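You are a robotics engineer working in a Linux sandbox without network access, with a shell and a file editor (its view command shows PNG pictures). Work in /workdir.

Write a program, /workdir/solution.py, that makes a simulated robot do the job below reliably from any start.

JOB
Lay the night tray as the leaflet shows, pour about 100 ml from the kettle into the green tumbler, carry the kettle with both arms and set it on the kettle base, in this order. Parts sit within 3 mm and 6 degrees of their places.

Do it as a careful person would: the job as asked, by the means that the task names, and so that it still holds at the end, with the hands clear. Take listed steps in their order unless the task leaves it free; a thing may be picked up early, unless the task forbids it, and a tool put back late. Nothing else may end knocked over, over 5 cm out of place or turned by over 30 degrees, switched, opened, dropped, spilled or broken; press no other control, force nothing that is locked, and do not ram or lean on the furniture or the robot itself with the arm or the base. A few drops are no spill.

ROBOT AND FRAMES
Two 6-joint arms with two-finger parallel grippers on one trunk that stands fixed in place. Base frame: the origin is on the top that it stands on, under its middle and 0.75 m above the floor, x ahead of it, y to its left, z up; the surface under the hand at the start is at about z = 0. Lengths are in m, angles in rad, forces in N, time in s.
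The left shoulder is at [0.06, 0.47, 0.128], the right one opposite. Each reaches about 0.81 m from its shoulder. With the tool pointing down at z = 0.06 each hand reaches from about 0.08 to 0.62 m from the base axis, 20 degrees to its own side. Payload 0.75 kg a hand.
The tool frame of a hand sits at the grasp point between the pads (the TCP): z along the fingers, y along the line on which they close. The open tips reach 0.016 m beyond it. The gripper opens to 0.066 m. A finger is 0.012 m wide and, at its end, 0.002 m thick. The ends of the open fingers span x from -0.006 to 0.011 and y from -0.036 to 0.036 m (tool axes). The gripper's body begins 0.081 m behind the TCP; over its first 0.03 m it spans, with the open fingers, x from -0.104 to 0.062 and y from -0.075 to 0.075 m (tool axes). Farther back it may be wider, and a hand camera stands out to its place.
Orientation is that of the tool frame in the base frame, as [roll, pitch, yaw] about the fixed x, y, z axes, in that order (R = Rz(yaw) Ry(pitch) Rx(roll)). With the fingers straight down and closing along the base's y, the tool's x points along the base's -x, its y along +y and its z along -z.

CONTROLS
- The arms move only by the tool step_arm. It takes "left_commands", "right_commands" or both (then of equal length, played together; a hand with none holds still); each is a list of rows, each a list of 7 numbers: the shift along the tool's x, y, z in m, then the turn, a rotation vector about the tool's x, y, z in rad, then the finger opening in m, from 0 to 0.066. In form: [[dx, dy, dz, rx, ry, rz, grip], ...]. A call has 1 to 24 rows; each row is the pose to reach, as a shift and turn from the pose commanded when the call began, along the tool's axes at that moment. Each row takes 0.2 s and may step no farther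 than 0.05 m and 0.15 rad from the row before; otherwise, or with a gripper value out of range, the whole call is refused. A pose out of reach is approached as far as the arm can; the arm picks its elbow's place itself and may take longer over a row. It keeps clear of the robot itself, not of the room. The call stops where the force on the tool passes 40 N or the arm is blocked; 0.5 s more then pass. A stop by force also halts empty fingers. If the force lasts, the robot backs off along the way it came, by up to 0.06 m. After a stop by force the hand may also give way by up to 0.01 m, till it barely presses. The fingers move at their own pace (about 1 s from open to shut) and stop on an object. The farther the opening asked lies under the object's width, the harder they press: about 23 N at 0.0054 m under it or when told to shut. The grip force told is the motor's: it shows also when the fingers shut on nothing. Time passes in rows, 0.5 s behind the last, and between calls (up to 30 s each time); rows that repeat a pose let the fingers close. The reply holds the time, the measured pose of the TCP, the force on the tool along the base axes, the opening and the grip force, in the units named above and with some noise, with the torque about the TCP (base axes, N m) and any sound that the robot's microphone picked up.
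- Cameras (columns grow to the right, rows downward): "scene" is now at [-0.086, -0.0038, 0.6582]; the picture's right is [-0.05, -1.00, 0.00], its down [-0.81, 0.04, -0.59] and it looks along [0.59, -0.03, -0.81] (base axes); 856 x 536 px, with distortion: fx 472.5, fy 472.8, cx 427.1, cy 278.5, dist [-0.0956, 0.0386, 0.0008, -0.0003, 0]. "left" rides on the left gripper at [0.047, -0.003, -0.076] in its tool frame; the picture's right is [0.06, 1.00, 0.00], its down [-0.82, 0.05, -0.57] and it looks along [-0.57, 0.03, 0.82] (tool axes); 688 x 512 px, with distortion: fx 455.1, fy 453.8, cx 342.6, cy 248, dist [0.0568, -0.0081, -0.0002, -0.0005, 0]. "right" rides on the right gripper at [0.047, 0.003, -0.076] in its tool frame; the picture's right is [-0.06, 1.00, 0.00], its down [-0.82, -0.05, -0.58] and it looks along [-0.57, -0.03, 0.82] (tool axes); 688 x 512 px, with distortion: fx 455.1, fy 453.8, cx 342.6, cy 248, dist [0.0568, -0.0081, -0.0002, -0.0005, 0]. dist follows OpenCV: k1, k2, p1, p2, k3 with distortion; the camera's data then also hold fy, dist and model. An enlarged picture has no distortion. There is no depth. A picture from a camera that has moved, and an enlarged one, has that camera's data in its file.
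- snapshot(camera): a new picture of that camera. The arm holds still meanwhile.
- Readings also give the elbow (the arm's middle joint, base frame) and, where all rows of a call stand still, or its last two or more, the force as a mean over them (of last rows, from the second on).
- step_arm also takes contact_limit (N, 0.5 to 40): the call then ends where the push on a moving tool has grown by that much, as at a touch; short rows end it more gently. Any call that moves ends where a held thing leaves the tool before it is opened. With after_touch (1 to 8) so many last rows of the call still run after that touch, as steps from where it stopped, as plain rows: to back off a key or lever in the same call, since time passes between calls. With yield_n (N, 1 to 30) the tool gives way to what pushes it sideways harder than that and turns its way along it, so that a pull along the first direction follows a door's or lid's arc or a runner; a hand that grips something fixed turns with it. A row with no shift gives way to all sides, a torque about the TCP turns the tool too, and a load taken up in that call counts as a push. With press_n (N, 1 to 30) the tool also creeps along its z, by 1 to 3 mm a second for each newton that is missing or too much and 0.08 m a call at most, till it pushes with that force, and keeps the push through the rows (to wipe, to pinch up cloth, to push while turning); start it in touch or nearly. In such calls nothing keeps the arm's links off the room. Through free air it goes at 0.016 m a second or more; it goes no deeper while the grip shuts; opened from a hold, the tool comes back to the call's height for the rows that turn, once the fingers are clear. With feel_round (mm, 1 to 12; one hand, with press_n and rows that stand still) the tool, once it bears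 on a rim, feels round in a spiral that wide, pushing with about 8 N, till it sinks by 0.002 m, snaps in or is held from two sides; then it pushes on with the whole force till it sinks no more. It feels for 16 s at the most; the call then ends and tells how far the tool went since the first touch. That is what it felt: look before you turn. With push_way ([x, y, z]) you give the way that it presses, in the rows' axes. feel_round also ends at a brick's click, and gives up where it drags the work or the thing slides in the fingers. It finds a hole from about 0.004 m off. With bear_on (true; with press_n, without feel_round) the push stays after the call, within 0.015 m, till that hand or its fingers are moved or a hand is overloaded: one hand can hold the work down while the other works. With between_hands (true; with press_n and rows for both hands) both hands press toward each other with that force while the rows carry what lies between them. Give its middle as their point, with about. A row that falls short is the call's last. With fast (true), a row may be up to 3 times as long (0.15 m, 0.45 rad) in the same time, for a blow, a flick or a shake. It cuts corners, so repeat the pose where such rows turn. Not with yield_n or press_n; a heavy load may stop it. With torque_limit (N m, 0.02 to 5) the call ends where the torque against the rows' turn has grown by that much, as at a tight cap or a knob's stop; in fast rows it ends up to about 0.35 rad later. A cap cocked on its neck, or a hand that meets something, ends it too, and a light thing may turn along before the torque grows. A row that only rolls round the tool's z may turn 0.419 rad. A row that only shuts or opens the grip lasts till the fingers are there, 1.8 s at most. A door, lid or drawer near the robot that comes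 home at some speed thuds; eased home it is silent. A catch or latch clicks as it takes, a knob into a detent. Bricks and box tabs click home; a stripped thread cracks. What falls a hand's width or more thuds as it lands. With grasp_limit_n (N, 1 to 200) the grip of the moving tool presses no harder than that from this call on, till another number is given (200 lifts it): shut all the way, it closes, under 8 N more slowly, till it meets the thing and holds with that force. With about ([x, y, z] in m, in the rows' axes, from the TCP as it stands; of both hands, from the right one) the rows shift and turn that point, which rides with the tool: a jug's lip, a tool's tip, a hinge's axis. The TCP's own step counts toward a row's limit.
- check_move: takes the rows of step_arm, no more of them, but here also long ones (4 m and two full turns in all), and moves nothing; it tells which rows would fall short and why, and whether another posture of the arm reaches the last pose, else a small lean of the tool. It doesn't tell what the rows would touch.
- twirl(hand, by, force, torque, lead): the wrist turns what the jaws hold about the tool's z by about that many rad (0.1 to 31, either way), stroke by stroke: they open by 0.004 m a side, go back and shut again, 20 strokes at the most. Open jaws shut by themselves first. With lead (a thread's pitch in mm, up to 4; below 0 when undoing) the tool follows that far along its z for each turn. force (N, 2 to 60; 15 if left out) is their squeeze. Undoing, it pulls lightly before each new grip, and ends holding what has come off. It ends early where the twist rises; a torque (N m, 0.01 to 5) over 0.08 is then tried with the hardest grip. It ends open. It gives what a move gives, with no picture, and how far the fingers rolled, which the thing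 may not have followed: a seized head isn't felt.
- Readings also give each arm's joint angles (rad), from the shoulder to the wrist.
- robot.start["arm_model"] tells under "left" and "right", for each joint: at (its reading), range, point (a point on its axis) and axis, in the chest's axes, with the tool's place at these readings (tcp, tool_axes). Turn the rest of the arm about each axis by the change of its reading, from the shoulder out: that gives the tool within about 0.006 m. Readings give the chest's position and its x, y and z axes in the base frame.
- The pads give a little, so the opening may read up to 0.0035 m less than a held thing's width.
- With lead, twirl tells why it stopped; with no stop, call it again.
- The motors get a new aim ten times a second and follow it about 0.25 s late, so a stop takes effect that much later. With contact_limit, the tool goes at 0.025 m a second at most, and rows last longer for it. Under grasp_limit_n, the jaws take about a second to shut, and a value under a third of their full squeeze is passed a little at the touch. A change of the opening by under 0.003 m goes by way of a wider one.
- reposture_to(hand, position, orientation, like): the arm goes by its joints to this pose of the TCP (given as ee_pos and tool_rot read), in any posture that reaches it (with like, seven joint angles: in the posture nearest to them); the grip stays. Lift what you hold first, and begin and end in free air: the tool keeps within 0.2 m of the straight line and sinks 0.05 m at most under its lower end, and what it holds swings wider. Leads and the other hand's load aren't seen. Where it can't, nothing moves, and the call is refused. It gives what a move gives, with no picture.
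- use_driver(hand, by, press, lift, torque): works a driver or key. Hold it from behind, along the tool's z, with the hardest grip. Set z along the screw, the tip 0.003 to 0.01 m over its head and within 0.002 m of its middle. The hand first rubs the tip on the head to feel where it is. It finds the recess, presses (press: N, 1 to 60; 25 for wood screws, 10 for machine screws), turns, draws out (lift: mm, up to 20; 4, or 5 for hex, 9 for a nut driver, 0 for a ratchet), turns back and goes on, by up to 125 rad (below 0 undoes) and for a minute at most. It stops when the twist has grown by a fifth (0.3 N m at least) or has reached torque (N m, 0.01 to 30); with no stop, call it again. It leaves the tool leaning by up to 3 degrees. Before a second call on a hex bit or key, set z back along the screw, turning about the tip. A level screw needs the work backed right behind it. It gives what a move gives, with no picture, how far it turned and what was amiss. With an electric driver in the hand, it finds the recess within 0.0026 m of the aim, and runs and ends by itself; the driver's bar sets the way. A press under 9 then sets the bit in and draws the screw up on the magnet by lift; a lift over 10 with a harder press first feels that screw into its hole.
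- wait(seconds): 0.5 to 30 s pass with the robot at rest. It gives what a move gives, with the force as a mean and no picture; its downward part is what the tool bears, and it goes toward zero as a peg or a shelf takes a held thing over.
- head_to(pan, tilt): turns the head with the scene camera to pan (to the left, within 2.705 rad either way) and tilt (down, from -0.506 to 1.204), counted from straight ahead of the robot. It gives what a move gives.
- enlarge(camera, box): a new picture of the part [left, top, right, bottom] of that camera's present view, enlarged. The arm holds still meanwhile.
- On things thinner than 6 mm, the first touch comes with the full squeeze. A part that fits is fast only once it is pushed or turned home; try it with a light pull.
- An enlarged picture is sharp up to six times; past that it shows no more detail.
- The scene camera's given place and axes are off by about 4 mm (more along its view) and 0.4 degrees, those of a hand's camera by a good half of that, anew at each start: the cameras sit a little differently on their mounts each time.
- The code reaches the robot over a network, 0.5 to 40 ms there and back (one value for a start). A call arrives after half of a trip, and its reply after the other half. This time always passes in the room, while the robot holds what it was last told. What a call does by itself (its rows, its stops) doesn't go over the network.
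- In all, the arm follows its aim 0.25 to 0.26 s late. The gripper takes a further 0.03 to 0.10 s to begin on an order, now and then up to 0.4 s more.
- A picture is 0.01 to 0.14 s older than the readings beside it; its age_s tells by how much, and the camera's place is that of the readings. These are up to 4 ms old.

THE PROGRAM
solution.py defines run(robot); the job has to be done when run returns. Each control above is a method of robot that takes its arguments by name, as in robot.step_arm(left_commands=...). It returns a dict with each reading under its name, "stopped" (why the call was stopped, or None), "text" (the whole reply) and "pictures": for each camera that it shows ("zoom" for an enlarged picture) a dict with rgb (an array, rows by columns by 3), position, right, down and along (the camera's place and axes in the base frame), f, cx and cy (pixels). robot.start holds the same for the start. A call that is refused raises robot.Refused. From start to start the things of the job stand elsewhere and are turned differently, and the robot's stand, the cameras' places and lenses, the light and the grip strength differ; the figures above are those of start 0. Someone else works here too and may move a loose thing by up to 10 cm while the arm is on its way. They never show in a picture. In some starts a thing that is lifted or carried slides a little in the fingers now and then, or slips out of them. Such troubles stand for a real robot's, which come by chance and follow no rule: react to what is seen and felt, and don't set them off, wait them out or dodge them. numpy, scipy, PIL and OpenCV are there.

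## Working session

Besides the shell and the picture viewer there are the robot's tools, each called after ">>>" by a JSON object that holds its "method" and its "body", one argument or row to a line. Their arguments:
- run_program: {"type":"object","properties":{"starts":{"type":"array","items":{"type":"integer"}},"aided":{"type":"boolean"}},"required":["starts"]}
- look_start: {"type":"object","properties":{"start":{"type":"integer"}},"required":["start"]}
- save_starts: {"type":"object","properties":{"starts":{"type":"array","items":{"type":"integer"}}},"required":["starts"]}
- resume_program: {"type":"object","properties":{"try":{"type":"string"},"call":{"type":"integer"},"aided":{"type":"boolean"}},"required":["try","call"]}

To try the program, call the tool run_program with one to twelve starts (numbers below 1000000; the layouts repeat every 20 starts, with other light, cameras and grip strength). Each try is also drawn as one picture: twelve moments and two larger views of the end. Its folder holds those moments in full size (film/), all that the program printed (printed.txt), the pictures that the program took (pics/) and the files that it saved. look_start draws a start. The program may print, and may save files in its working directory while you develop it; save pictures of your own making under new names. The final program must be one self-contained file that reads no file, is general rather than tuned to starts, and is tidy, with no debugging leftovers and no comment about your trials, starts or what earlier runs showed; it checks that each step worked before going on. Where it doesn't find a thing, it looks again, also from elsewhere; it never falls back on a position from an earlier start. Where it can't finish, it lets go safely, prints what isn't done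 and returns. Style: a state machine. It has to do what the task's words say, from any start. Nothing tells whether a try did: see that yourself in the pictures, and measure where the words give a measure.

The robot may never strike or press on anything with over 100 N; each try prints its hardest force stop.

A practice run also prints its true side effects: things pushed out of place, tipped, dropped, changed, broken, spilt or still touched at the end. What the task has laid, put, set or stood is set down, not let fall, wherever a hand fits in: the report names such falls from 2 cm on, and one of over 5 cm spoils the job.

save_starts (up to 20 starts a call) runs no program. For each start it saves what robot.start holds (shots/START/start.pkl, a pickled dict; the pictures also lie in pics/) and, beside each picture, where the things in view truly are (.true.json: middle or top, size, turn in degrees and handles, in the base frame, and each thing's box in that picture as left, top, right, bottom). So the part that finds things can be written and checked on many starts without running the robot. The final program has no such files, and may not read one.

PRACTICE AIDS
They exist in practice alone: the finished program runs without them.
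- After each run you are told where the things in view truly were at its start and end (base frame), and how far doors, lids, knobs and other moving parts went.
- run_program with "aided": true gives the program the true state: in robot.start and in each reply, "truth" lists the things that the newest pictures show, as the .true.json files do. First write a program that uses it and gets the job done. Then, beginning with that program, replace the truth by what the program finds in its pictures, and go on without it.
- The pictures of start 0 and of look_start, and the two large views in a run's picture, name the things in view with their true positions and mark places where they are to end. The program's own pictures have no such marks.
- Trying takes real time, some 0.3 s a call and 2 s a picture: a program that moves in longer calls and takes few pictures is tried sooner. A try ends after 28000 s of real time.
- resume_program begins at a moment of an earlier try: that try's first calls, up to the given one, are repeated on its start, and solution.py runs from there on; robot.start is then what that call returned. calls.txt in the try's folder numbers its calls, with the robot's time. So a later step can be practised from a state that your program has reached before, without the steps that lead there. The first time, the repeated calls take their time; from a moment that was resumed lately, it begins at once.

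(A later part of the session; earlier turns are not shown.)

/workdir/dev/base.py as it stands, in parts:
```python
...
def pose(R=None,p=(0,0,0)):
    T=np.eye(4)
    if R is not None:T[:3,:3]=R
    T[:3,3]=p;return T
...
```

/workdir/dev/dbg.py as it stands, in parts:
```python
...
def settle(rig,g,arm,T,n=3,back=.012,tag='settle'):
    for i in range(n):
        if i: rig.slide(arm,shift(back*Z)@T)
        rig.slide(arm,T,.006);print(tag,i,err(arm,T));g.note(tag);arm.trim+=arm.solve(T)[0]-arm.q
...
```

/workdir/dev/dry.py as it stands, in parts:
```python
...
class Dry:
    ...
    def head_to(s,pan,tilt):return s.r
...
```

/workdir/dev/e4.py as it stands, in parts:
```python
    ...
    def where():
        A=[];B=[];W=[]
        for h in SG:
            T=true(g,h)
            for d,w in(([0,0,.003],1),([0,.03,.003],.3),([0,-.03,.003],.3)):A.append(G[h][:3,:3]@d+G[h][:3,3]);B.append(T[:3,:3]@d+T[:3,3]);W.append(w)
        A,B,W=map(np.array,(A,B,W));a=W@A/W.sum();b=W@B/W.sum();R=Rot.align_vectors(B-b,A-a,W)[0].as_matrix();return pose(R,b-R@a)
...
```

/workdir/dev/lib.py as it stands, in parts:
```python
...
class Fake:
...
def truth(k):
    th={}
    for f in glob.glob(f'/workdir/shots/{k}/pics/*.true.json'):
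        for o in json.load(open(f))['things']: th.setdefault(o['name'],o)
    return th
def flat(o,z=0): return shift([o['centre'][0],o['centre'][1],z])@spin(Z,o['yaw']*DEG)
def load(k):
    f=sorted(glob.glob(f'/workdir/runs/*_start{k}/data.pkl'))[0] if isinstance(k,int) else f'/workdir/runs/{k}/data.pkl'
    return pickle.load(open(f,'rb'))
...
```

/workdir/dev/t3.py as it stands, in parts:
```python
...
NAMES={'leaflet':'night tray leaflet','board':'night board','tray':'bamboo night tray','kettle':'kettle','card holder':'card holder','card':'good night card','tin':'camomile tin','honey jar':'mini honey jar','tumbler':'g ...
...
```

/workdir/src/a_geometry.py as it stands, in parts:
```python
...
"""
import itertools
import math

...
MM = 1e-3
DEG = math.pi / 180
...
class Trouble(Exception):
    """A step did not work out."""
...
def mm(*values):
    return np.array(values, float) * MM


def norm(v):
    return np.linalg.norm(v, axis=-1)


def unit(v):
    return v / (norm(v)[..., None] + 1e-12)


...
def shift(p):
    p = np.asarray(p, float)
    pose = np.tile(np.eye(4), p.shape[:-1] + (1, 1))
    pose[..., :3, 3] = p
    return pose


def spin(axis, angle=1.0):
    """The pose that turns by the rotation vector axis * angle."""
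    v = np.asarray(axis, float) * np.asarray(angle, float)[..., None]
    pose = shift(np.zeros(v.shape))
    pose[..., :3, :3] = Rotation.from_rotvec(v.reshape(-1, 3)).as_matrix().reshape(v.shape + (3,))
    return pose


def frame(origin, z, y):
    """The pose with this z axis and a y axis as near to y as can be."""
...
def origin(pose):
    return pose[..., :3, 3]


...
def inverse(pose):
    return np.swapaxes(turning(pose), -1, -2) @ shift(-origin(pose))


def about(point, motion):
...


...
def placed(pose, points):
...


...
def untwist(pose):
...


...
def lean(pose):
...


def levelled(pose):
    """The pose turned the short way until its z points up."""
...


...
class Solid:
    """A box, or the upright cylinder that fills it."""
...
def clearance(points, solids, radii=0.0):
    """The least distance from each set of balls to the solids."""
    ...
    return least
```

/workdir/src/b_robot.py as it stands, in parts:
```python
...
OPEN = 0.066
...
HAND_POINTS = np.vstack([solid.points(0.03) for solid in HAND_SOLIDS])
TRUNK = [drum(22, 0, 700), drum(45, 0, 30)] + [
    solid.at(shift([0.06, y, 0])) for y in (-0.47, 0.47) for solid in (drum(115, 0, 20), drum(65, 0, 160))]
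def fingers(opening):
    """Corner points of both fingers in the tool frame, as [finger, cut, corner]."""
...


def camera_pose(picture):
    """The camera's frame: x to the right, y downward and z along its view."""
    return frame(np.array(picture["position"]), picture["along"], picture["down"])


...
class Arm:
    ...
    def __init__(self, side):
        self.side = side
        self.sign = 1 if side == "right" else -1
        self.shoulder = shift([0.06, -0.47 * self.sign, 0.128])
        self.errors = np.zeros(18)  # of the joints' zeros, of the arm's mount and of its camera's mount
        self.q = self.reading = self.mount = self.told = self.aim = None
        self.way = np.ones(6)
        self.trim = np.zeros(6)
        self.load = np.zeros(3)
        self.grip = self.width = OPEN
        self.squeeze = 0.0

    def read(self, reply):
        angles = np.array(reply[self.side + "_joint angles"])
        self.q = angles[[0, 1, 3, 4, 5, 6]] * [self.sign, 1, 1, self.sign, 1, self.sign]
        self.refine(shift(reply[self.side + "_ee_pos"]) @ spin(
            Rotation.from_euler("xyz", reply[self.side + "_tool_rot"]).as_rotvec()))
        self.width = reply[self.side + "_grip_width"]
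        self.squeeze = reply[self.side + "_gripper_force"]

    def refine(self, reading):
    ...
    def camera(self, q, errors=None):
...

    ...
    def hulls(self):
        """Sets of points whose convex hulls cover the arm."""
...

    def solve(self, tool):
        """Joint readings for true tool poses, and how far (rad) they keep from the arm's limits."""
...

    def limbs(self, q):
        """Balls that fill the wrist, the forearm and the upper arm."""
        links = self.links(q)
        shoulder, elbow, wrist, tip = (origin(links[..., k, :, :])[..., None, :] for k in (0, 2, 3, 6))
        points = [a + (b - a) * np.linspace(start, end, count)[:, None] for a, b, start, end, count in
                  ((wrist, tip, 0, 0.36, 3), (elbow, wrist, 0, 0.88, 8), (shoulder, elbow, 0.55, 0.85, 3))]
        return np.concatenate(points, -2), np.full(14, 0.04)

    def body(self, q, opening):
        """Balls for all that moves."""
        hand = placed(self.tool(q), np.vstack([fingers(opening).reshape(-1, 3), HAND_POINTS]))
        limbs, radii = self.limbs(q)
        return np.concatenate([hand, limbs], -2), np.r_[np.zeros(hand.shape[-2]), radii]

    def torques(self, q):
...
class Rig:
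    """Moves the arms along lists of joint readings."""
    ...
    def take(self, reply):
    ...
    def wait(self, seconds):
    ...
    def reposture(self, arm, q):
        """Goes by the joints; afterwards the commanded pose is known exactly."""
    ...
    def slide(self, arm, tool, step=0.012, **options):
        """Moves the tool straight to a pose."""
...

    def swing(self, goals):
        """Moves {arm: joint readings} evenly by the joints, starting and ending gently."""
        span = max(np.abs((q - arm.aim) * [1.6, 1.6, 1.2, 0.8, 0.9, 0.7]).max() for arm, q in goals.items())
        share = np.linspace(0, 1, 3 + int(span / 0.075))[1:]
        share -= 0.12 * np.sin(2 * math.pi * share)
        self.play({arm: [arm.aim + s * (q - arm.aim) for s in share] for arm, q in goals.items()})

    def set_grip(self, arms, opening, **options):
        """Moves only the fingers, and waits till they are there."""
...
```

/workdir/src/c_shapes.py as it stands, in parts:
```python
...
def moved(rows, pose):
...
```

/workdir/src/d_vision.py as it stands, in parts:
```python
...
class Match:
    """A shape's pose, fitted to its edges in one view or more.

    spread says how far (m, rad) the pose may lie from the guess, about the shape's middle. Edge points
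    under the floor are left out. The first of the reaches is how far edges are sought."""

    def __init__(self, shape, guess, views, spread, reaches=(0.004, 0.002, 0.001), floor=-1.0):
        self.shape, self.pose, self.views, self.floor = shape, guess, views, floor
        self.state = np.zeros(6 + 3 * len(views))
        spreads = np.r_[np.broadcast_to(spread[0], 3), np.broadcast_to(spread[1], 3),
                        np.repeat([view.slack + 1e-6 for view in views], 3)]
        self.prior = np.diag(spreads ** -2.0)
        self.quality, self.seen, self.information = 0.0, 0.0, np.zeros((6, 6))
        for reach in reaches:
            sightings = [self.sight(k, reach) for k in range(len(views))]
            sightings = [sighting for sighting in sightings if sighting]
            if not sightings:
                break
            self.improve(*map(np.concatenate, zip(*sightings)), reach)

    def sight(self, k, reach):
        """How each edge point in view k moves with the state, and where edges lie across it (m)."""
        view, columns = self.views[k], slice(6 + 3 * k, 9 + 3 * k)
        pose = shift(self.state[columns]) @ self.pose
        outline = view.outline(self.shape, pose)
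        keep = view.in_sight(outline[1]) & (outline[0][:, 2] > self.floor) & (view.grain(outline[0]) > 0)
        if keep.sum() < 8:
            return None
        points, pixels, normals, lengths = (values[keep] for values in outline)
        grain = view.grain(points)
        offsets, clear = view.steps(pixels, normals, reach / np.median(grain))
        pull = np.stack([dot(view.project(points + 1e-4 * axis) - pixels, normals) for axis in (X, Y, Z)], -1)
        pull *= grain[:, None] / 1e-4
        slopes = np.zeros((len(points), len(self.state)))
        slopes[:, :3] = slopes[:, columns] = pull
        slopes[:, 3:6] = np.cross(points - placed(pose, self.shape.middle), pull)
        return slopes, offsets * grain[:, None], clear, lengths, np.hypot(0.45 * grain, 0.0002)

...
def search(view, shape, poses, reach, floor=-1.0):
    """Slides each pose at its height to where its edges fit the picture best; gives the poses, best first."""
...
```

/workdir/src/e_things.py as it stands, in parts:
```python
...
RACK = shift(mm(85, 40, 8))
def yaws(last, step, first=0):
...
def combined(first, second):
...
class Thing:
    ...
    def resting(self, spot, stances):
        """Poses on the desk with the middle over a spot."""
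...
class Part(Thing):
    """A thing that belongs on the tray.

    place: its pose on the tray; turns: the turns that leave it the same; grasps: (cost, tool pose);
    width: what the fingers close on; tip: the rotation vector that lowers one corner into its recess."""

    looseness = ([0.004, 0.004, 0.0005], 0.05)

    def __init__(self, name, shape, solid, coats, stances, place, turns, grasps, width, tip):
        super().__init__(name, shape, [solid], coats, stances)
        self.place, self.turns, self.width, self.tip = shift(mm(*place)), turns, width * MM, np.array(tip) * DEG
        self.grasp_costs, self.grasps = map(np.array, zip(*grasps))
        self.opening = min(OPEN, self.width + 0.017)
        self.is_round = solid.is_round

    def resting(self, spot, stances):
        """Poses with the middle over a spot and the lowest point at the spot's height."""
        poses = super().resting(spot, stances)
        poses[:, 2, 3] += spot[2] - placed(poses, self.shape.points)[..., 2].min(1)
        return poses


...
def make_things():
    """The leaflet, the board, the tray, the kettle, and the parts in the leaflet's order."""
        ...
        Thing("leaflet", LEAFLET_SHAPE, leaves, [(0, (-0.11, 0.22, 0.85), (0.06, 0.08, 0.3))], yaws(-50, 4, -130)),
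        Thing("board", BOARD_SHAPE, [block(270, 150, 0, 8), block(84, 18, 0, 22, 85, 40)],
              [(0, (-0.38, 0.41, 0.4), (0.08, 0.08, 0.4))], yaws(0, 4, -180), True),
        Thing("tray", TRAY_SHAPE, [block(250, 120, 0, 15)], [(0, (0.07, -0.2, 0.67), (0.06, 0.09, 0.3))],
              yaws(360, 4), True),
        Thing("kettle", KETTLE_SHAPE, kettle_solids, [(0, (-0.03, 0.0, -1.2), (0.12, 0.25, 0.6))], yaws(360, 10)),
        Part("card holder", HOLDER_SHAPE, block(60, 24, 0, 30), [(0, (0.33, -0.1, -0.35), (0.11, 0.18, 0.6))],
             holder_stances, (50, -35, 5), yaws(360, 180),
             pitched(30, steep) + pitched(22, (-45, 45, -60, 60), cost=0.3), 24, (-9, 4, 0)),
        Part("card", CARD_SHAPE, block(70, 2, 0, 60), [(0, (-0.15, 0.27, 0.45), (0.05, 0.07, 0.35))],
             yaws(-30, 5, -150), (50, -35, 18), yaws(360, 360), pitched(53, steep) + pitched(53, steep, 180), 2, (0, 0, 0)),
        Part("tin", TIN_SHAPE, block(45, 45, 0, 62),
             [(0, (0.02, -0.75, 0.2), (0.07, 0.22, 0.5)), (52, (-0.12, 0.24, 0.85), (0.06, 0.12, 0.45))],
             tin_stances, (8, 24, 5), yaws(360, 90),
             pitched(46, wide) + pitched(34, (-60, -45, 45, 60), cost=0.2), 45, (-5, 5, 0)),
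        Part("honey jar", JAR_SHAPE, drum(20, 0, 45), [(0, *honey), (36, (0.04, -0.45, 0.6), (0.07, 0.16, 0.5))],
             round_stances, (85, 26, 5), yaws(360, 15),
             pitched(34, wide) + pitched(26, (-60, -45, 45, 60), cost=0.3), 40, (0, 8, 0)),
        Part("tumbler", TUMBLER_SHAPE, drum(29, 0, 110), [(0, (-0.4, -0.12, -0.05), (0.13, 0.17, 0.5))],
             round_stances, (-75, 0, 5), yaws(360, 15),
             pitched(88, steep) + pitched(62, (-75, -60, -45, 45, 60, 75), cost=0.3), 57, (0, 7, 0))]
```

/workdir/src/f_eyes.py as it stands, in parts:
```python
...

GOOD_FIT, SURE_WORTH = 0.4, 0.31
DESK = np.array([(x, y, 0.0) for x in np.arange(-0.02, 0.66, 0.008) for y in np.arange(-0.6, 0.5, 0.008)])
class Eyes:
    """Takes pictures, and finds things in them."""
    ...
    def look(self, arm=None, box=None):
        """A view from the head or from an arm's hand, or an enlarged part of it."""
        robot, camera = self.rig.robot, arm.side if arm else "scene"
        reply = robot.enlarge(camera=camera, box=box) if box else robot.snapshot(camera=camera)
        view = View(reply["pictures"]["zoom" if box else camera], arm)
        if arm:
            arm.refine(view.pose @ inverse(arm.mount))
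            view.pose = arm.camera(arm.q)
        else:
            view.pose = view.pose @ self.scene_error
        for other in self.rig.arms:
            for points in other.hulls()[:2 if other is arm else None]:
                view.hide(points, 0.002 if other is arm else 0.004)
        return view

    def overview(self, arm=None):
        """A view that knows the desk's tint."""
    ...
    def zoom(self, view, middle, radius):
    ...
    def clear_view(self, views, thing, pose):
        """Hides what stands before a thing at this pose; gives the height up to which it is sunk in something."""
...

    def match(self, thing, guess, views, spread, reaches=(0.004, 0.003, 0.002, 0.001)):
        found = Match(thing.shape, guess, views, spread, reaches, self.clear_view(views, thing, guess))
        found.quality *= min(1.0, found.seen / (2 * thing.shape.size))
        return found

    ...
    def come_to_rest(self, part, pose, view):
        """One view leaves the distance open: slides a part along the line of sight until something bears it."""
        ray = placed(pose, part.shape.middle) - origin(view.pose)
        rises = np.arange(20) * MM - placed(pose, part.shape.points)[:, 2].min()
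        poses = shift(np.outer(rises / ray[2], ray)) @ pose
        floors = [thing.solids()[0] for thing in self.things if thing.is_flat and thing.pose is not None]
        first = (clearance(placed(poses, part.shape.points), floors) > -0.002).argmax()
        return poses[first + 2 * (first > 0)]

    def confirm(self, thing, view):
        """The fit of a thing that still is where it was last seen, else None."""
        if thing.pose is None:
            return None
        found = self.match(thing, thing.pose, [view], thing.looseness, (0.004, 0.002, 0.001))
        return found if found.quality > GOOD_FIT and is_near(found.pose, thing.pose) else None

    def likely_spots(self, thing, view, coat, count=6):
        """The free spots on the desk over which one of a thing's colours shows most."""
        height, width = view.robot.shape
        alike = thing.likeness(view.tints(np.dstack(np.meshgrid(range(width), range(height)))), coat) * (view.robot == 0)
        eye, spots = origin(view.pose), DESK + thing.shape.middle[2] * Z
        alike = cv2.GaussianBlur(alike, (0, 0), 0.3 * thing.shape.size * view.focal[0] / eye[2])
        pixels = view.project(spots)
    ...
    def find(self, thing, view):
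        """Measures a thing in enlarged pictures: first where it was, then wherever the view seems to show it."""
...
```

```bash
cd /workdir
python - <<'E'
s=open('src/a_geometry.py').read()
s=s.replace("import itertools\n","import collections\nimport enum\nimport itertools\n")
open('src/a_geometry.py','w').write(s)

s=open('src/b_robot.py').read()
s=s.replace('''    def body(self, q, opening):
        """Balls for all that moves."""
        hand = placed(self.tool(q), np.vstack([fingers(opening).reshape(-1, 3), HAND_POINTS]))
        limbs, radii = self.limbs(q)
        return np.concatenate([hand, limbs], -2), np.r_[np.zeros(hand.shape[-2]), radii]
''','''    def body(self, q):
        """Balls for the gripper's body and the limbs."""
        hand = placed(self.tool(q), HAND_POINTS)
        return np.concatenate([hand, self.limbs(q)], -2), np.r_[np.full(len(HAND_POINTS), 0.005), np.full(14, 0.045)]
''').replace("return np.concatenate(points, -2), np.full(14, 0.04)","return np.concatenate(points, -2)").replace('"""Balls that fill the wrist, the forearm and the upper arm."""','"""Points along the wrist, the forearm and the upper arm."""')
s=s.replace('''def camera_pose(picture):''','''def finger_points(opening):
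    """Points on the outside of both fingers."""
    cuts = fingers(opening)
    cuts = np.concatenate([cuts, (cuts[:, 1:] + cuts[:, :-1]) / 2], 1)
    return np.concatenate([cuts, cuts[:, :, 1::2].mean(2, keepdims=True)], 2).reshape(-1, 3)


def camera_pose(picture):''')
s=s.replace('''        self.squeeze = 0.0

''','''        self.is_calibrated = False

''').replace('''        self.squeeze = reply[self.side + "_gripper_force"]
''','')
s=s.replace('''    def swing(self, goals):''','''    def settle(self, arm, tool, back, tolerance=0.0006):
        """Moves the tool to a pose, and comes anew from a step back until the soft joints do get there."""
        for attempt in range(4):
            if attempt:
                self.slide(arm, shift(back) @ tool)
            self.slide(arm, tool, 0.006)
            arm.trim += (arm.solve(tool)[0] - arm.q).clip(-0.03, 0.03)
            if norm(origin(arm.tool()) - origin(tool)) < tolerance:
                break

    def swing(self, goals):''')
s=s.replace('''        share -= 0.12 * np.sin(2 * math.pi * share)
''','''        share -= 0.12 * np.sin(2 * math.pi * share)
        for arm in goals:
            arm.trim *= 0
''')
open('src/b_robot.py','w').write(s)

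s=open('src/d_vision.py').read()
s=s.replace('''    spread says how far (m, rad) the pose may lie from the guess, about the shape's middle. Edge points
    under the floor are left out. The first of the reaches is how far edges are sought."""

    def __init__(self, shape, guess, views, spread, reaches=(0.004, 0.002, 0.001), floor=-1.0):
''','''    spread says how far (m, rad) the pose may lie from the guess, about the shape's middle and along the
    axes. Edge points under the floor are left out. The first of the reaches is how far edges are sought."""

    def __init__(self, shape, guess, views, spread, reaches, floor=-1.0, axes=np.eye(4)):
''').replace('''        self.quality, self.seen, self.information = 0.0, 0.0, np.zeros((6, 6))
''','''        basis = np.kron(np.eye(2), axes[:3, :3])
        self.prior[:6, :6] = basis @ self.prior[:6, :6] @ basis.T
        self.quality = self.worth = self.seen = 0.0
        self.information = np.zeros((6, 6))
''').replace('''    def sight(self, k, reach):''','''    def anchor_views(self):
        """Moves the cameras so that all views agree on the shape's place."""
        for view, offset in zip(self.views, self.state[6:].reshape(-1, 3)):
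            view.pose, view.slack = shift(-offset) @ view.pose, min(view.slack, 0.0004)

    def sight(self, k, reach):''')
open('src/d_vision.py','w').write(s)

s=open('src/f_eyes.py').read()
s=s.replace('''reaches=(0.004, 0.003, 0.002, 0.001)):
        found = Match(thing.shape, guess, views, spread, reaches, self.clear_view(views, thing, guess))''','''reaches=(0.004, 0.003, 0.002, 0.001), axes=np.eye(4)):
        found = Match(thing.shape, guess, views, spread, reaches, self.clear_view(views, thing, guess), axes)''')
s=s.replace('''            view.pose = view.pose @ self.scene_error
''','''            view.pose, view.slack = view.pose @ self.scene_error, 0.002
''')
s=s.replace("            for points in other.hulls()[:2 if other is arm else None]:","            for points in other.hulls()[:2 if other is arm else None]:")
s=s.replace('''        found = Match(thing.shape, guess, views, spread''','''        if len(views) == 1:
            views[0].slack = 0.0
        found = Match(thing.shape, guess, views, spread''')
s+='''
    def level_head(self, tray, view):
        """Corrects the head's camera so that the tray lies flat on the desk."""
        view = self.zoom(view, tray.middle(), tray.shape.size + 0.025)
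        seen = self.match(tray, tray.pose, [view], (0.01, 0.02), (0.005, 0.003, 0.0015, 0.001)).pose
        tray.pose = shift(-seen[2, 3] * Z) @ levelled(seen)
        self.scene_error = self.scene_error @ inverse(view.pose) @ tray.pose @ inverse(seen) @ view.pose

    def match_held(self, part, arm, views):
        """The fit of a part between the fingers, where it may have slid or swung."""
        tool, spread = arm.tool(), ([0.004, 0.001, 0.004], [0.015, 0.08, 0.015])
        found = self.match(part, part.pose, views, spread, axes=tool)
        if found.quality < SURE_FIT:
            slips = [shift(mm(x, 0, z)) @ spin(Y, angle * DEG) for angle in (0, -8, 8, -17, 17, -28, 28, -42, 42)
                     for x, z in ((0, 0), (0, 6), (0, 12), (0, -6), (6, 3), (-6, 3))]
            guesses = tool @ np.array(slips) @ inverse(tool) @ part.pose
            guesses = sorted(guesses, key=lambda guess: -self.match(part, guess, views, spread, (0.004,), tool).quality)
            other = max((self.match(part, guess, views, spread, axes=tool) for guess in guesses[:6]),
                        key=lambda other: other.quality)
            if other.quality > found.quality + 0.04:
                found = other
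        return found
'''
s=s.replace("GOOD_FIT, SURE_WORTH = 0.4, 0.31","GOOD_FIT, SURE_FIT, SURE_WORTH = 0.4, 0.65, 0.31")
open('src/f_eyes.py','w').write(s)

s=open('src/e_things.py').read()
s=s.replace('''    width: what the fingers close on; tip: the rotation vector that lowers one corner into its recess."""''','''    width: what the fingers close on; depth: how deep it sits in its recess; tip: the rotation vector
    that lowers one corner into it."""''')
s=s.replace("turns, grasps, width, tip):","turns, grasps, width, depth, tip):")
s=s.replace("        self.place, self.turns, self.width, self.tip = shift(mm(*place)), turns, width * MM, np.array(tip) * DEG\n","        self.place, self.turns, self.tip = shift(mm(*place)), turns, np.array(tip) * DEG\n        self.width, self.depth = mm(width, depth)\n")
s=s.replace("24, (-9, 4, 0))","24, 10, (-9, 4, 0))").replace("2, (0, 0, 0))","2, 17, (0, 0, 0))").replace("45, (-5, 5, 0))","45, 10, (-5, 5, 0))").replace("40, (0, 8, 0))","40, 10, (0, 8, 0))").replace("57, (0, 7, 0))","57, 10, (0, 7, 0))")
s=s.replace('''        return poses


def is_near''','''        return poses

    def way_in(self, seat):
        """Poses that lead into a recess: tipped above it, one corner dipped in, that corner against the
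        walls, upright, and pressed home."""
        toward = unit(np.cross(self.tip, Z))
        if not self.is_round:
            toward = np.sign(toward)
        tipped = about(toward * self.body[0].high, spin(self.tip))
        steps = ((-2.5, self.depth / MM + 8, tipped), (-2.5, self.depth / MM - 3.7, tipped),
                 (2.2, self.depth / MM - 3.7, tipped), (2.2, 4, np.eye(4)), (1, -2, np.eye(4)))
        return [seat @ shift((aside * toward + rise * Z) * MM) @ pose for aside, rise, pose in steps]


def is_near''')
open('src/e_things.py','w').write(s)
E
cat > src/g_planner.py <<'E'

# ---------------------------------------------------------------------------------- planning

BACK_OFF, LIFT = 0.055, 0.04
STAGE_COST, EASY = 1.5, 3.5
# The sides and the back of the desk hold the room's own things; hands and arms keep out of there.
CLUTTER = [Solid(mm(150, -900, 0), mm(700, -360, 88)), Solid(mm(450, -900, 0), mm(700, -570, 215)),
           Solid(mm(310, 250, 0), mm(700, 900, 102)), Solid(mm(310, 350, 0), mm(700, 900, 210)),
           Solid(mm(620, -900, 0), mm(900, 900, 900))]
FREE_DESK = np.array([(x, y, 0) for x in np.arange(0.1, 0.41, 0.025) for y in np.arange(-0.28, 0.21, 0.025)])

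Move = collections.namedtuple("Move", "cost arm start grasp goal is_final")


def hand_down(arm, x, side, z, pitch=0):
    return arm.solve(frame(np.array([x, -side * arm.sign, z]), -Z, Y) @ spin(Y, pitch * DEG))[0]


def parked(arm):
    return hand_down(arm, 0.22, 0.38, 0.33)


class Planner:
    """Chooses grasps and ways that keep clear of all that is known to be there."""

    def __init__(self, rig, things):
        self.rig, self.things = rig, things

    def obstacles(self, arm=None, leave_out=()):
        solids = [solid for thing in self.things if thing not in leave_out for solid in thing.solids()]
        return solids + TRUNK + [solid for other in self.rig.arms if arm and other is not arm for solid in other.solids()]

    @staticmethod
    def gaps(arm, q, tips, solids):
        """How far the arm, and points that ride with its tool, keep from the solids and the desk."""
        tips, (balls, radii) = placed(arm.tool(q), tips), arm.body(q)
        return np.minimum.reduce([clearance(tips, solids), tips[..., 2].min(-1), (balls[..., 2] - radii).min(-1),
                                  clearance(balls, solids + CLUTTER, radii)])

    def route(self, arm, goal, held=None):
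        """Postures that lead to a goal by the joints: straight if that is free, else over higher ones."""
        tips = finger_points(arm.width)
        if held:
            tips = np.vstack([tips, placed(inverse(arm.tool()) @ held.pose, held.points)])
        solids = self.obstacles(arm, [held]) + CLUTTER[-1:]
        nodes = [arm.aim, goal, parked(arm)]
        for tool in arm.tool(np.array(nodes[:2])):
            inward = unit((origin(arm.shoulder) - origin(tool)) * [1, 1, 0])
            moves = [up * Z + back * inward for up in (0.03, 0.06, 0.1, 0.15, 0.21, 0.28) for back in (0, 0.06, 0.13)]
            q, room = arm.solve(shift(moves) @ tool)
            nodes += list(q[room > 0])
        nodes = np.array(nodes)
        lengths = np.abs(nodes[:, None] - nodes).max(-1) + 3 * norm(origin(arm.tool(nodes))[:, None] - origin(arm.tool(nodes)))
        gaps, known = self.gaps(arm, nodes, tips, solids), {}

        def is_free(a, b, margin):
            if (a, b) not in known:
                share = np.linspace(0, 1, 3 + int(lengths[a, b] / 0.08))[:, None]
                known[a, b] = self.gaps(arm, nodes[a] + share * (nodes[b] - nodes[a]), tips, solids).min()
            return known[a, b] > min(margin, min(gaps[end] - 0.003 for end in (a, b) if end < 2 or gaps[end] > margin))

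        for margin in (0.02, 0.01) if held else (0.045, 0.025, 0.01):
            vias = [k for k in range(2, len(nodes)) if gaps[k] > margin]
            ways = [(0, *middle, 1) for count in range(3) for middle in itertools.permutations(vias, count)]
            ways.sort(key=lambda way: sum(lengths[leg] + 0.15 for leg in zip(way, way[1:])))
            for way in ways[:600]:
                legs = list(zip(way, way[1:]))
                if all(is_free(*leg, margin) for leg in legs[::2] + legs[1::2]):
                    return nodes[list(way[1:])]
        raise Trouble(f"no free way for the {arm.side} arm")

    def costs(self, arm, part, poses, grasps, solids):
        """How awkward it is to take or leave a part with each grasp, as [pose, turn, grasp]."""
        tools = np.array(poses)[:, None, None] @ part.turns[:, None] @ grasps
        costs = np.full(tools.shape[:3], np.inf)
        chosen = (tools[..., 2, 2] < -0.2) & (np.abs(tools[..., 2, 1]) < 0.5)
        tools = tools[chosen]
        q, room = arm.solve(np.array([tools, tools @ shift(-0.4 * BACK_OFF * Z), tools @ shift(-BACK_OFF * Z),
                                      shift(LIFT * Z) @ tools]))
        room = np.minimum(room.min(0), 0.6 - np.abs(q - q[0]).max((0, 2)))
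        chosen[chosen], tools, q, room = room > 0, tools[room > 0], q[:, room > 0], room[room > 0]
        if len(tools):
            tips = finger_points(part.opening)
            gaps = self.gaps(arm, q, tips, solids).min(0)
            in_clutter = clearance(placed(tools, tips), CLUTTER) < 0
            cost = 0.06 / (room + 0.05) + 0.003 / gaps + 1.5 * (1 + tools[:, 2, 2]) + 0.03 * q[0, :, 5] ** 2
            costs[chosen] = np.where(gaps > 0.0015, cost + 0.4 * in_clutter + 4 * tools[:, 2, 1] ** 2, np.inf)
        return costs

    def stages(self, part, solids):
        """Poses on free spots of the desk where a part can be left and taken anew."""
        gaps = np.minimum(clearance(FREE_DESK[:, None] + 0.004 * Z, solids + CLUTTER) - part.shape.size, 0.05)
        spots = []
        while len(spots) < 8 and gaps.max() > 0.012:
            spots.append(FREE_DESK[(gaps - 0.1 * norm(FREE_DESK - [0.25, 0, 0])).argmax()])
            gaps[norm(FREE_DESK - spots[-1]) < 0.08] = -1
        stances = yaws(360 / len(part.turns), 30)
        if lean(part.pose) > 110 * DEG:
            stances = np.concatenate([stances, combined(yaws(360, 45), spin([X, -X], math.pi / 2))])
        return [pose for spot in spots for pose in part.resting(spot, stances)]

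    def move(self, part, seat, held=None, leave_out=()):
        """The next move toward a part's seat (with no seat: out of the way), or None.

        held is (arm, grasp) once the part is in a hand. Only the card cannot stand by itself."""
        solids = {arm: self.obstacles(arm, [part, *leave_out]) for arm in self.rig.arms}
        best = None
        for with_stages in (False, True)[seat is None:1 + (part.width > 0.01)]:
            goals = [] if seat is None else [seat]
            finals = len(goals)
            goals += self.stages(part, self.obstacles(None, [part])) if with_stages else []
            if not goals:
                break
            to_come = np.where(np.arange(len(goals)) < (finals or len(goals)), 0.0, np.inf)
            tables = {arm: self.costs(arm, part, goals, part.grasps, solids[arm]) for arm in self.rig.arms}
            table = np.hstack([costs.min(1) + part.grasp_costs / 2 for costs in tables.values()])
            for _ in range(2):
                to_come = np.minimum(to_come, STAGE_COST + (table + (table + to_come[:, None]).min(0)).min(1))
            for arm in held[:1] if held else self.rig.arms:
                if held:
                    grasps, taking = held[1][None], np.zeros((1, 1))
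                    leaving = self.costs(arm, part, goals, grasps, solids[arm])
                else:
                    grasps, leaving = part.grasps, tables[arm]
                    taking = self.costs(arm, part, [part.pose], grasps, solids[arm])[0] + part.grasp_costs
                total = taking.min(0) + leaving + np.minimum(to_come, 50 if held else np.inf)[:, None, None]
                goal, turn, chosen = np.unravel_index(total.argmin(), total.shape)
                if total.min() < (best.cost if best else np.inf):
                    best = Move(total.min(), arm, part.pose @ part.turns[taking[:, chosen].argmin()], grasps[chosen],
                                goals[goal] @ part.turns[turn], goal < finals)
            if best and best.cost < EASY:
                break
        return best
E
cat > src/h_calibration.py <<'E'

# ---------------------------------------------------------------------------------- calibrating

ERROR_SPREADS = np.r_[np.full(6, 0.03), np.full(3, 0.007), np.full(3, 0.008), 0.002, 0.002, 0.004, np.full(3, 0.004)]
SIGHT_NOISE = np.r_[np.full(3, 0.0003), np.full(3, 0.0015)]


def camera_slopes(arm, q, point):
    """How a point that rides with the hand's camera shifts and turns with each of the arm's errors."""
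    back = inverse(arm.camera(q))
    motions = [about(-point, arm.camera(q, arm.errors + 1e-5 * nudge) @ back) for nudge in np.eye(18)]
    return np.stack([untwist(motion) / 1e-5 for motion in motions], -1)


def viewpoints(arm, planner, point, count=6):
    """Postures from which pictures of a point tell the most about an arm's errors."""
    random = np.random.default_rng(0)
    ways = unit(random.normal(0, 0.55, (2500, 3)) * [1, 1, 0] - Z)
    cameras = frame(point - ways * random.uniform(0.2, 0.36, (2500, 1)), ways, random.normal(size=(2500, 3)) * [1, 1, 0])
    q, room = arm.solve(cameras @ spin(X, -0.2) @ inverse(arm.mount))
    q = q[(room > 0.12) & (arm.tool(q)[:, 2, 2] < -0.4)][:400]
    solids = planner.obstacles(arm) + CLUTTER
    sight_lines = point + (origin(arm.camera(q)) - point)[:, None] * np.linspace(0.2, 1, 12)[:, None]
    q = q[(planner.gaps(arm, q, finger_points(OPEN), solids) > 0.06) & (clearance(sight_lines, solids) > 0.015)]
    if len(q) < count:
        raise Trouble(f"the {arm.side} hand cannot get a view of the tray")
    slopes = camera_slopes(arm, q, point) / SIGHT_NOISE[:, None]
    gains, known, chosen = np.swapaxes(slopes, 1, 2) @ slopes, np.diag(ERROR_SPREADS ** -2.0), [arm.aim]
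    for _ in range(count):
        best = (np.linalg.slogdet(known + gains)[1] - 0.15 * np.abs(q - chosen[-1]).max(1)).argmax()
        known = known + gains[best]
        chosen.append(q[best])
    return chosen[1:]


def fit_errors(arm, sightings, point):
    """Sets an arm's errors from sightings: (joint readings, true pose of the camera, information).

    Gives the largest miss that is left."""
    q, cameras, information = map(np.array, zip(*sightings))
    weights = np.linalg.inv(np.linalg.inv(information + np.eye(6)) + np.diag(SIGHT_NOISE ** 2))
    prior = np.diag(ERROR_SPREADS ** -2.0)
    for _ in range(5):
        slopes, misses = camera_slopes(arm, q, point), untwist(about(-point, cameras @ inverse(arm.camera(q))))
        weighted = np.swapaxes(slopes, 1, 2) @ weights
        arm.errors = arm.errors + np.linalg.solve(
            (weighted @ slopes).sum(0) + prior, (weighted @ misses[..., None]).sum(0)[:, 0] - prior @ arm.errors)
    return norm(misses[:, :3]).max()
E
cat > src/z_job.py <<'E'

# ---------------------------------------------------------------------------------- the job

class State(enum.Enum):
    """Each state is carried out by the method of Job that has its name."""
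    BEGIN = enum.auto()
    LOOK = enum.auto()
    CALIBRATE = enum.auto()
    CHOOSE = enum.auto()
    REACH = enum.auto()
    GRASP = enum.auto()
    LIFT = enum.auto()
    CARRY = enum.auto()
    ALIGN = enum.auto()
    INSERT = enum.auto()
    RELEASE = enum.auto()
    RECOVER = enum.auto()
    GIVE_UP = enum.auto()
    DONE = enum.auto()


MOST_VISITS = 16


class Job:
    """The state machine: every state checks its own result and names the state that follows."""

    def __init__(self, robot):
        self.rig = Rig(robot)
        self.things = make_things()
        self.leaflet, self.board, self.tray, self.kettle, *self.parts = self.things
        self.card, self.tumbler = self.parts[1], self.parts[4]
        self.eyes, self.planner = Eyes(self.rig, self.things), Planner(self.rig, self.things)
        self.view = self.part = self.move = self.hold = None
        self.laid = []

    def run(self):
        state, visits = State.BEGIN, collections.Counter()
        while state is not State.DONE:
            visits[state, len(self.laid)] += 1
            if visits[state, len(self.laid)] > MOST_VISITS:
                state = State.GIVE_UP
            try:
                state = getattr(self, state.name.lower())()
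            except (Trouble, self.rig.robot.Refused) as trouble:
                print(f"{state.name.lower()}: {trouble}")
                state = State.DONE if state is State.GIVE_UP else State.RECOVER

    # ------------------------------------------------------------------ shared steps

    def travel(self, arm, goal):
        if np.abs(goal - arm.aim).max() > 0.01:
            for q in self.planner.route(arm, goal, self.part if self.hold is not None else None):
                self.rig.swing({arm: q})
        self.follow_hand()

    def park(self):
        for arm in self.rig.arms:
            self.travel(arm, parked(arm))

    def follow_hand(self):
        if self.hold is not None:
            self.part.pose = self.move.arm.tool() @ inverse(self.hold)

    def seat(self, part):
        return self.tray.pose @ part.place

    def seek(self, thing):
        """Finds a thing from the head, or else from the hands."""
        if self.eyes.find(thing, self.view) or self.eyes.find(thing, self.eyes.overview()):
            return
        for arm in self.rig.arms if self.hold is None else ():
            for side, pitch in ((0.15, 0), (0.15, 30), (0.38, 10)):
                self.travel(arm, hand_down(arm, 0.27, side, 0.34, pitch))
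                if self.eyes.find(thing, self.eyes.overview(arm)):
                    return self.park()
            self.park()
        raise Trouble(f"the {thing.name} is nowhere to be seen")

    def seek_tray(self):
        before = self.tray.pose
        try:
            self.seek(self.tray)
        finally:
            self.tray.pose = before if self.tray.pose is None else self.tray.pose
        for part in self.laid:
            part.pose = self.seat(part)

    def two_views(self, radius):
        """Pictures of the held part from its hand and from the head."""
        self.follow_hand()
        return [self.eyes.look(self.move.arm), self.eyes.zoom(self.view, self.part.middle(), radius)]

    def check_hold(self, views):
        """Measures how the part lies in the hand; says whether it was seen there."""
        arm, found = self.move.arm, self.eyes.match_held(self.part, self.move.arm, views)
        if found.quality > GOOD_FIT:
            self.part.pose, self.hold = found.pose, inverse(found.pose) @ arm.tool()
        elif not self.feels_part() or self.part is self.card:
            raise Trouble(f"the {self.part.name} is not in the hand")
        return found.quality > GOOD_FIT

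    def feels_part(self):
        return -0.007 < self.move.arm.width - self.part.width < 0.004

    # ------------------------------------------------------------------ looking round

    def begin(self):
        for arm in self.rig.arms:
            self.rig.reposture(arm, parked(arm))
        self.rig.take(self.rig.robot.head_to(pan=0.0, tilt=0.95))
        self.view = self.eyes.overview()
        self.seek(self.tray)
        self.eyes.level_head(self.tray, self.view)
        return State.LOOK

    def look(self):
        """Makes sure of where everything is, and of which parts sit in their places."""
        self.park()
        self.view = self.eyes.overview()
        self.seek_tray()
        for thing in self.things:
            if thing is self.card and thing.pose is None:
                thing.pose = self.board.pose @ RACK
                self.seek(thing)
            elif thing is self.part or thing is not self.tray and not self.eyes.confirm(thing, self.view):
                self.seek(thing)
        self.laid = [part for part in self.parts if is_near(part.pose @ part.turns, self.seat(part),
                                                            angle=part.leeway).any()]
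        return State.CHOOSE if all(arm.is_calibrated for arm in self.rig.arms) else State.CALIBRATE

    def calibrate(self):
        """Learns where an arm truly is from pictures of the tray."""
        arm = next(arm for arm in self.rig.arms if not arm.is_calibrated)
        middle, sightings, miss = self.tray.middle(), [], 1.0
        for q in viewpoints(arm, self.planner, middle):
            self.travel(arm, q)
            self.rig.wait(0.5)
            view = self.eyes.look(arm)
            found = self.eyes.match_from_afar(self.tray, view)
            if found.quality > GOOD_FIT + 0.1:
                sightings.append((arm.q, self.tray.pose @ inverse(found.pose) @ view.pose, found.information))
                miss = fit_errors(arm, sightings, middle)
        arm.is_calibrated = len(sightings) > 3 and miss < 0.003
        if not arm.is_calibrated:
            arm.errors = np.zeros(18)
        return State.LOOK

    # ------------------------------------------------------------------ laying the tray

    def choose(self):
        """Plans the move of the next part, or of one that is in its way."""
        waiting = [part for part in self.parts if part not in self.laid]
        if not waiting:
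            return State.DONE
        self.part = part = waiting[0]
        self.seek(part)
        self.move = self.planner.move(part, self.seat(part))
        for other in waiting[1:]:
            if not self.move and self.planner.move(part, self.seat(part), leave_out=[other]):
                self.part, self.move = other, self.planner.move(other, None)
        if not self.move:
            raise Trouble(f"no way to take the {part.name}")
        self.part.pose = self.move.start
        return State.REACH

    def reach(self):
        """Brings the open hand before the part, and measures the part from there."""
        arm, part = self.move.arm, self.part
        hover = part.pose @ self.move.grasp @ shift(-BACK_OFF * Z)
        arm.grip = part.opening
        self.travel(arm, arm.solve(hover)[0])
        for _ in range(3):
            found = self.eyes.match_before_hand(part, self.eyes.look(arm))
            if found.quality < GOOD_FIT or not is_near(found.pose, self.move.start, 0.015, 12 * DEG):
                return State.LOOK
            part.pose = found.pose
            hover = part.pose @ self.move.grasp @ shift(-BACK_OFF * Z)
            if is_near(arm.tool(), hover, 0.006, 4 * DEG):
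                break
            self.rig.slide(arm, hover)
        self.rig.settle(arm, hover @ shift(0.012 * Z), -0.012 * hover[:3, 2], 0.002)
        return State.GRASP

    def grasp(self):
        """Puts the fingers round the part, makes sure that it still is there, and closes them."""
        arm, part = self.move.arm, self.part
        tool = part.pose @ self.move.grasp
        self.rig.settle(arm, tool, -0.01 * tool[:3, 2], 0.0015)
        found = self.eyes.match(part, part.pose, [self.eyes.look(arm)], (0.002, 0.03))
        if found.quality < 0.8 * GOOD_FIT:
            raise Trouble(f"the {part.name} is no longer between the fingers")
        self.rig.set_grip([arm], 0.0)
        if not self.feels_part():
            raise Trouble(f"the fingers missed the {part.name}")
        self.hold = inverse(found.pose) @ arm.tool()
        return State.LIFT

    def lift(self):
        arm = self.move.arm
        self.rig.slide(arm, shift(LIFT * Z) @ arm.tool(arm.aim), 0.008)
        self.check_hold(self.two_views(self.part.shape.size + 0.03))
        return State.CARRY

    def carry(self):
        """Takes the part to above where it goes, as it now lies in the hand."""
        arm, part = self.move.arm, self.part
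        next_up = part is next(other for other in self.parts if other not in self.laid)
        move = self.planner.move(part, self.seat(part) if next_up else None, (arm, self.hold))
        if not move:
            raise Trouble(f"no way to set the {part.name} down")
        self.move = move
        self.travel(arm, arm.solve(shift((LIFT + 0.005) * Z) @ move.goal @ self.hold)[0])
        return State.ALIGN

    def way_down(self, goal):
        if self.move.is_final:
            return self.part.way_in(goal)
        return [shift(rise * MM * Z) @ goal for rise in (12, -3)]

    def measure_goal(self, views):
        """Where the part has to go, as this hand's camera sees it; None if the tray has been moved."""
        if not self.move.is_final:
            return self.move.goal
        found = self.eyes.match(self.tray, self.tray.pose, views, ([0.004, 0.004, 0.0015], [0.004, 0.004, 0.03]),
                                (0.006, 0.003, 0.002, 0.001))
        if found.quality < GOOD_FIT:
            return None
        found.anchor_views()
        return found.pose @ inverse(self.tray.pose) @ self.move.goal

    def align(self):
        """Measures part and tray in the same pictures, until the part hangs right over its place."""
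        arm = self.move.arm
        self.goal = self.move.goal
        for attempt in range(4):
            hover = self.way_down(self.goal)[0] @ self.hold
            self.rig.slide(arm, shift(0.012 * Z) @ hover)
            views = self.two_views(0.1)
            self.goal = self.measure_goal(views)
            if self.goal is None:
                self.rig.slide(arm, shift(0.02 * Z) @ hover)
                self.travel(arm, parked(arm))
                self.view = self.eyes.overview()
                self.seek_tray()
                return State.CARRY
            self.check_hold(views)
            if is_near(self.way_down(self.goal)[0] @ self.hold, hover, 0.004, 3 * DEG):
                break
        return State.INSERT

    def insert(self):
        """Lowers the part into its place, and checks that it went home."""
        arm = self.move.arm
        hover, *way = [pose @ self.hold for pose in self.way_down(self.goal)]
        self.rig.settle(arm, hover, 0.01 * Z)
        for tool in way:
            self.rig.slide(arm, tool, 0.003)
        is_home = origin(arm.tool())[2] < origin(self.goal @ self.hold)[2] + 0.0035
        views = self.two_views(0.1)
        goal = self.measure_goal(views)
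        if self.check_hold(views) and goal is not None:
            is_home = abs(self.part.pose[2, 3] - goal[2, 3]) < 0.004 and (is_home or is_near(self.part.pose, goal))
        if is_home:
            return State.RELEASE
        self.rig.slide(arm, shift(0.025 * Z) @ arm.tool(arm.aim), 0.006)
        return State.ALIGN

    def release(self):
        arm, part = self.move.arm, self.part
        self.rig.set_grip([arm], part.opening)
        self.hold = None
        if self.move.is_final:
            self.laid.append(part)
        self.rig.slide(arm, arm.tool(arm.aim) @ shift(-BACK_OFF * Z), 0.008)
        return State.LOOK

    # ------------------------------------------------------------------ when something went wrong

    def recover(self):
        """Gets the hand into free air; goes on with what it still holds, or looks anew."""
        if self.view is None or self.tray.pose is None:
            return State.BEGIN
        if self.move:
            arm = self.move.arm
            self.rig.wait(0.5)
            if self.hold is not None:
                try:
                    self.check_hold(self.two_views(self.part.shape.size + 0.03))
                except Trouble:
                    self.hold = None
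            if self.hold is None:
                self.rig.set_grip([arm], self.part.opening)
            if origin(arm.tool())[2] < 0.16:
                away = LIFT * Z if self.hold is not None else -BACK_OFF * arm.tool()[:3, 2]
                self.rig.slide(arm, shift(away) @ arm.tool(), 0.008)
            self.rig.reposture(arm, arm.aim)
        self.follow_hand()
        return State.LOOK if self.hold is None else State.CARRY

    def give_up(self):
        print("Not done:", ", ".join(f"laying the {part.name}" for part in self.parts if part not in self.laid))
        return State.DONE


def run(robot):
    Job(robot).run()
E
python - <<'E'
s=open('/workdir/src/e_things.py').read()
s=s.replace('''        self.is_round = solid.is_round
''','''        self.is_round = solid.is_round
        self.leeway = (9.5 if self.is_round else 5.5) * DEG
''')
open('/workdir/src/e_things.py','w').write(s)
s=open('/workdir/src/f_eyes.py').read()
s=s.replace('''    def match_held(''','''    def match_from_afar(self, tray, view):
        """The fit of the tray in the picture of a hand that may be centimetres from where it is read."""
        guesses = about(tray.middle(), yaws(7, 3, -6)) @ tray.pose
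        guesses = [tray.pose] + search(view, tray.shape, guesses, 0.05, self.clear_view([view], tray, tray.pose))[:3]
        fits = [self.match(tray, guess, [view], (0.02, 0.06), (0.016, 0.01, 0.006, 0.003, 0.002, 0.001)) for guess in guesses]
        return max(fits, key=lambda found: found.quality)

    def match_before_hand(self, part, view):
        """The fit of a part that the hand is about to take."""
        spread = [0.005, 0.005, 0.002], 0.06
        guesses = [part.pose] + search(view, part.shape, [part.pose], 0.012, self.clear_view([view], part, part.pose))
        return max((self.match(part, guess, [view], spread, (0.005, 0.003, 0.002, 0.001)) for guess in guesses),
                   key=lambda found: found.quality)

    def match_held(''')
open('/workdir/src/f_eyes.py','w').write(s)
E
cat > dev/t8.py <<'E'
# planner on the 20 layouts, with true poses
from lib import *
from t3 import NAMES
FOUND=pickle.load(open('dev/t3.pkl','rb'))
def world(k):
    rig=Rig(Fake(k));things=make_things()
    for a in rig.arms:a.q=a.aim=parked(a)
    T=truth(k)
    for t in things:
        if k+20 in FOUND:t.pose=FOUND[k+20][t.name];continue
        K=np.array(T['kettle base']['centre'])*[1,1,0];n=NAMES[t.name]
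        if t.name=='kettle':t.pose=shift(K)@spin(Z,-93*DEG)
        elif t.name=='leaflet':t.pose=shift(K+[.029,-.56,0])@spin(Z,-90*DEG)
        elif t.name=='board':t.pose=shift(K+[-.218,-.42,0])@spin(Z,-90*DEG)
        else:t.pose=flat(T[n],T[n]['foot_top_z'][0])
    return rig,things
if __name__=='__main__':
  for k in [int(a) for a in sys.argv[1:]] or range(20):
    rig,things=world(k);P=Planner(rig,things);tray=things[2];line=str(k);t0=time.time()
    for a in rig.arms:
        try:line+=f' v{len(viewpoints(a,P,tray.middle()))}'
        except Trouble as e:line+=str(e)
    for part in things[4:]:
        line+=' |'+part.name[:4]
        for step in range(4):
            m=P.move(part,tray.pose@part.place)
            if not m:line+=' NONE';part.pose=tray.pose@part.place;break
            a=m.arm;part.pose=m.start;T0=m.start@m.grasp;T1=m.goal@m.grasp
            try:
                n=[len(P.route(a,a.solve(T0@shift(-BACK_OFF*Z))[0]))]
                a.q=a.aim=a.solve(shift(LIFT*Z)@T0)[0];part.pose=shift(LIFT*Z)@part.pose;a.width=part.width
                n.append(len(P.route(a,a.solve(shift(.045*Z)@T1)[0],part)));part.pose=m.goal;a.width=part.opening
                a.q=a.aim=a.solve(T1@shift(-BACK_OFF*Z))[0];n.append(len(P.route(a,parked(a))))
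            except Trouble as e:n.append('X')
            part.pose=m.goal;a.q=a.aim=parked(a)
            line+=f" {a.side[0]}{m.cost:.1f}({180-lean(T0)/DEG:.0f},{180-lean(T1)/DEG:.0f};{''.join(map(str,n))})"
            if m.is_final:break
    print(line,round(time.time()-t0),flush=True)
E
python dev/t8.py
```

```text
0 v6 v6 |card l1.8(15,15;311) |card r1.3(15,15;121) |tin l0.5(0,0;131) |hone NONE |tumb l0.6(15,15;121) 13
1 v6 v6 |card r1.3(1,0;121) |card r0.8(15,15;121) |tin l1.6(30,30;121) |hone r1.1(0,0;121) |tumb NONE 5
2 v6 v6 |card r5.6(45,45;232) l1.2(0,0;111) |card r0.6(0,0;131) |tin r1.2(10,15;121) |hone r1.0(0,0;222) |tumb l1.3(30,30;121) 5
3 v6 v6 |card r1.8(0,0;131) |card r0.6(0,0;131) |tin r1.0(15,15;121) |hone r1.0(14,0;122) |tumb l1.2(30,30;121) 4
4 v6 v6 |card r2.3(15,15;111) |card r1.4(15,15;111) |tin r3.0(10,0;121) l0.8(15,15;121) |hone l0.8(1,0;131) |tumb l0.6(15,15;121) 4
5 v6 v6 |card r1.2(0,0;111) |card r1.0(0,0;111) |tin r1.1(0,0;121) |hone r1.0(0,0;111) |tumb r0.7(15,15;131) 4
6 v6 v6 |card r2.6(15,15;221) |card r0.8(15,15;111) |tin l1.5(15,15;131) |hone l1.0(0,0;111) |tumb l0.4(0,0;121) 3
7 v6 v6 |card r2.2(15,15;111) |card r1.0(15,15;121) |tin l1.6(30,30;111) |hone r1.2(10,15;111) |tumb l0.5(10,0;121) 2
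8 v6 v6 |card NONE |card r0.8(14,15;121) |tin r2.6(0,0;121) l0.5(0,0;131) |hone r1.1(0,0;111) |tumb l3.6(48,45;121) 7
9 v6 v6 |card r2.2(15,15;122) |card r1.0(15,15;121) |tin l1.1(15,15;231) |hone l0.8(0,0;131) |tumb l0.6(15,15;121) 3
10 v6 v6 |card NONE |card r0.6(0,0;111) |tin r0.8(0,0;121) |hone r1.0(0,0;211) |tumb r1.3(30,30;131) 3
11 v6 v6 |card r3.5(10,0;121) l1.2(0,0;112) |card NONE |tin l1.5(30,30;121) |hone l2.6(30,30;121) |tumb NONE 7
12 v6 v6 |card r2.2(15,15;131) |card r0.6(0,0;111) |tin r1.5(14,15;111) |hone r1.1(0,0;111) |tumb l0.4(0,0;121) 3
13 v6 v6 |card r1.2(9,0;211) |card r0.6(0,0;111) |tin l0.6(0,0;131) |hone r1.0(0,0;111) |tumb r7.0(13,75;231) l0.4(0,0;111) 7
14 v6 v6 |card r2.2(15,15;131) |card r1.1(15,15;111) |tin l0.6(0,0;121) |hone l1.2(0,0;121X) |tumb l0.6(15,15;121) 3
15 v6 v6 |card r1.2(0,0;121) |card r0.6(0,0;131) |tin r1.4(1,15;111) |hone r0.9(0,0;232) |tumb l1.2(30,30;121) 3
16 v6 v6 |card r1.2(0,0;111) |card r1.0(0,0;121) |tin r0.8(22,0;121) |hone r0.9(0,0;111) |tumb r0.6(15,15;121) 2
17 v6 v6 |card r7.0(0,0;121) r3.2(30,30;111) |card r1.0(15,15;111) |tin l0.8(0,0;231) |hone NONE |tumb l0.4(0,0;121) 7
18 v6 v6 |card r2.2(30,30;222) |card r1.1(15,15;121) |tin l0.9(15,15;111) |hone l0.8(0,0;121) |tumb l1.3(30,30;121) 4
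19 v6 v6 |card r1.8(0,0;121) |card r0.8(15,15;131) |tin NONE |hone r1.1(0,0;111) |tumb l0.8(15,15;121) 6
```

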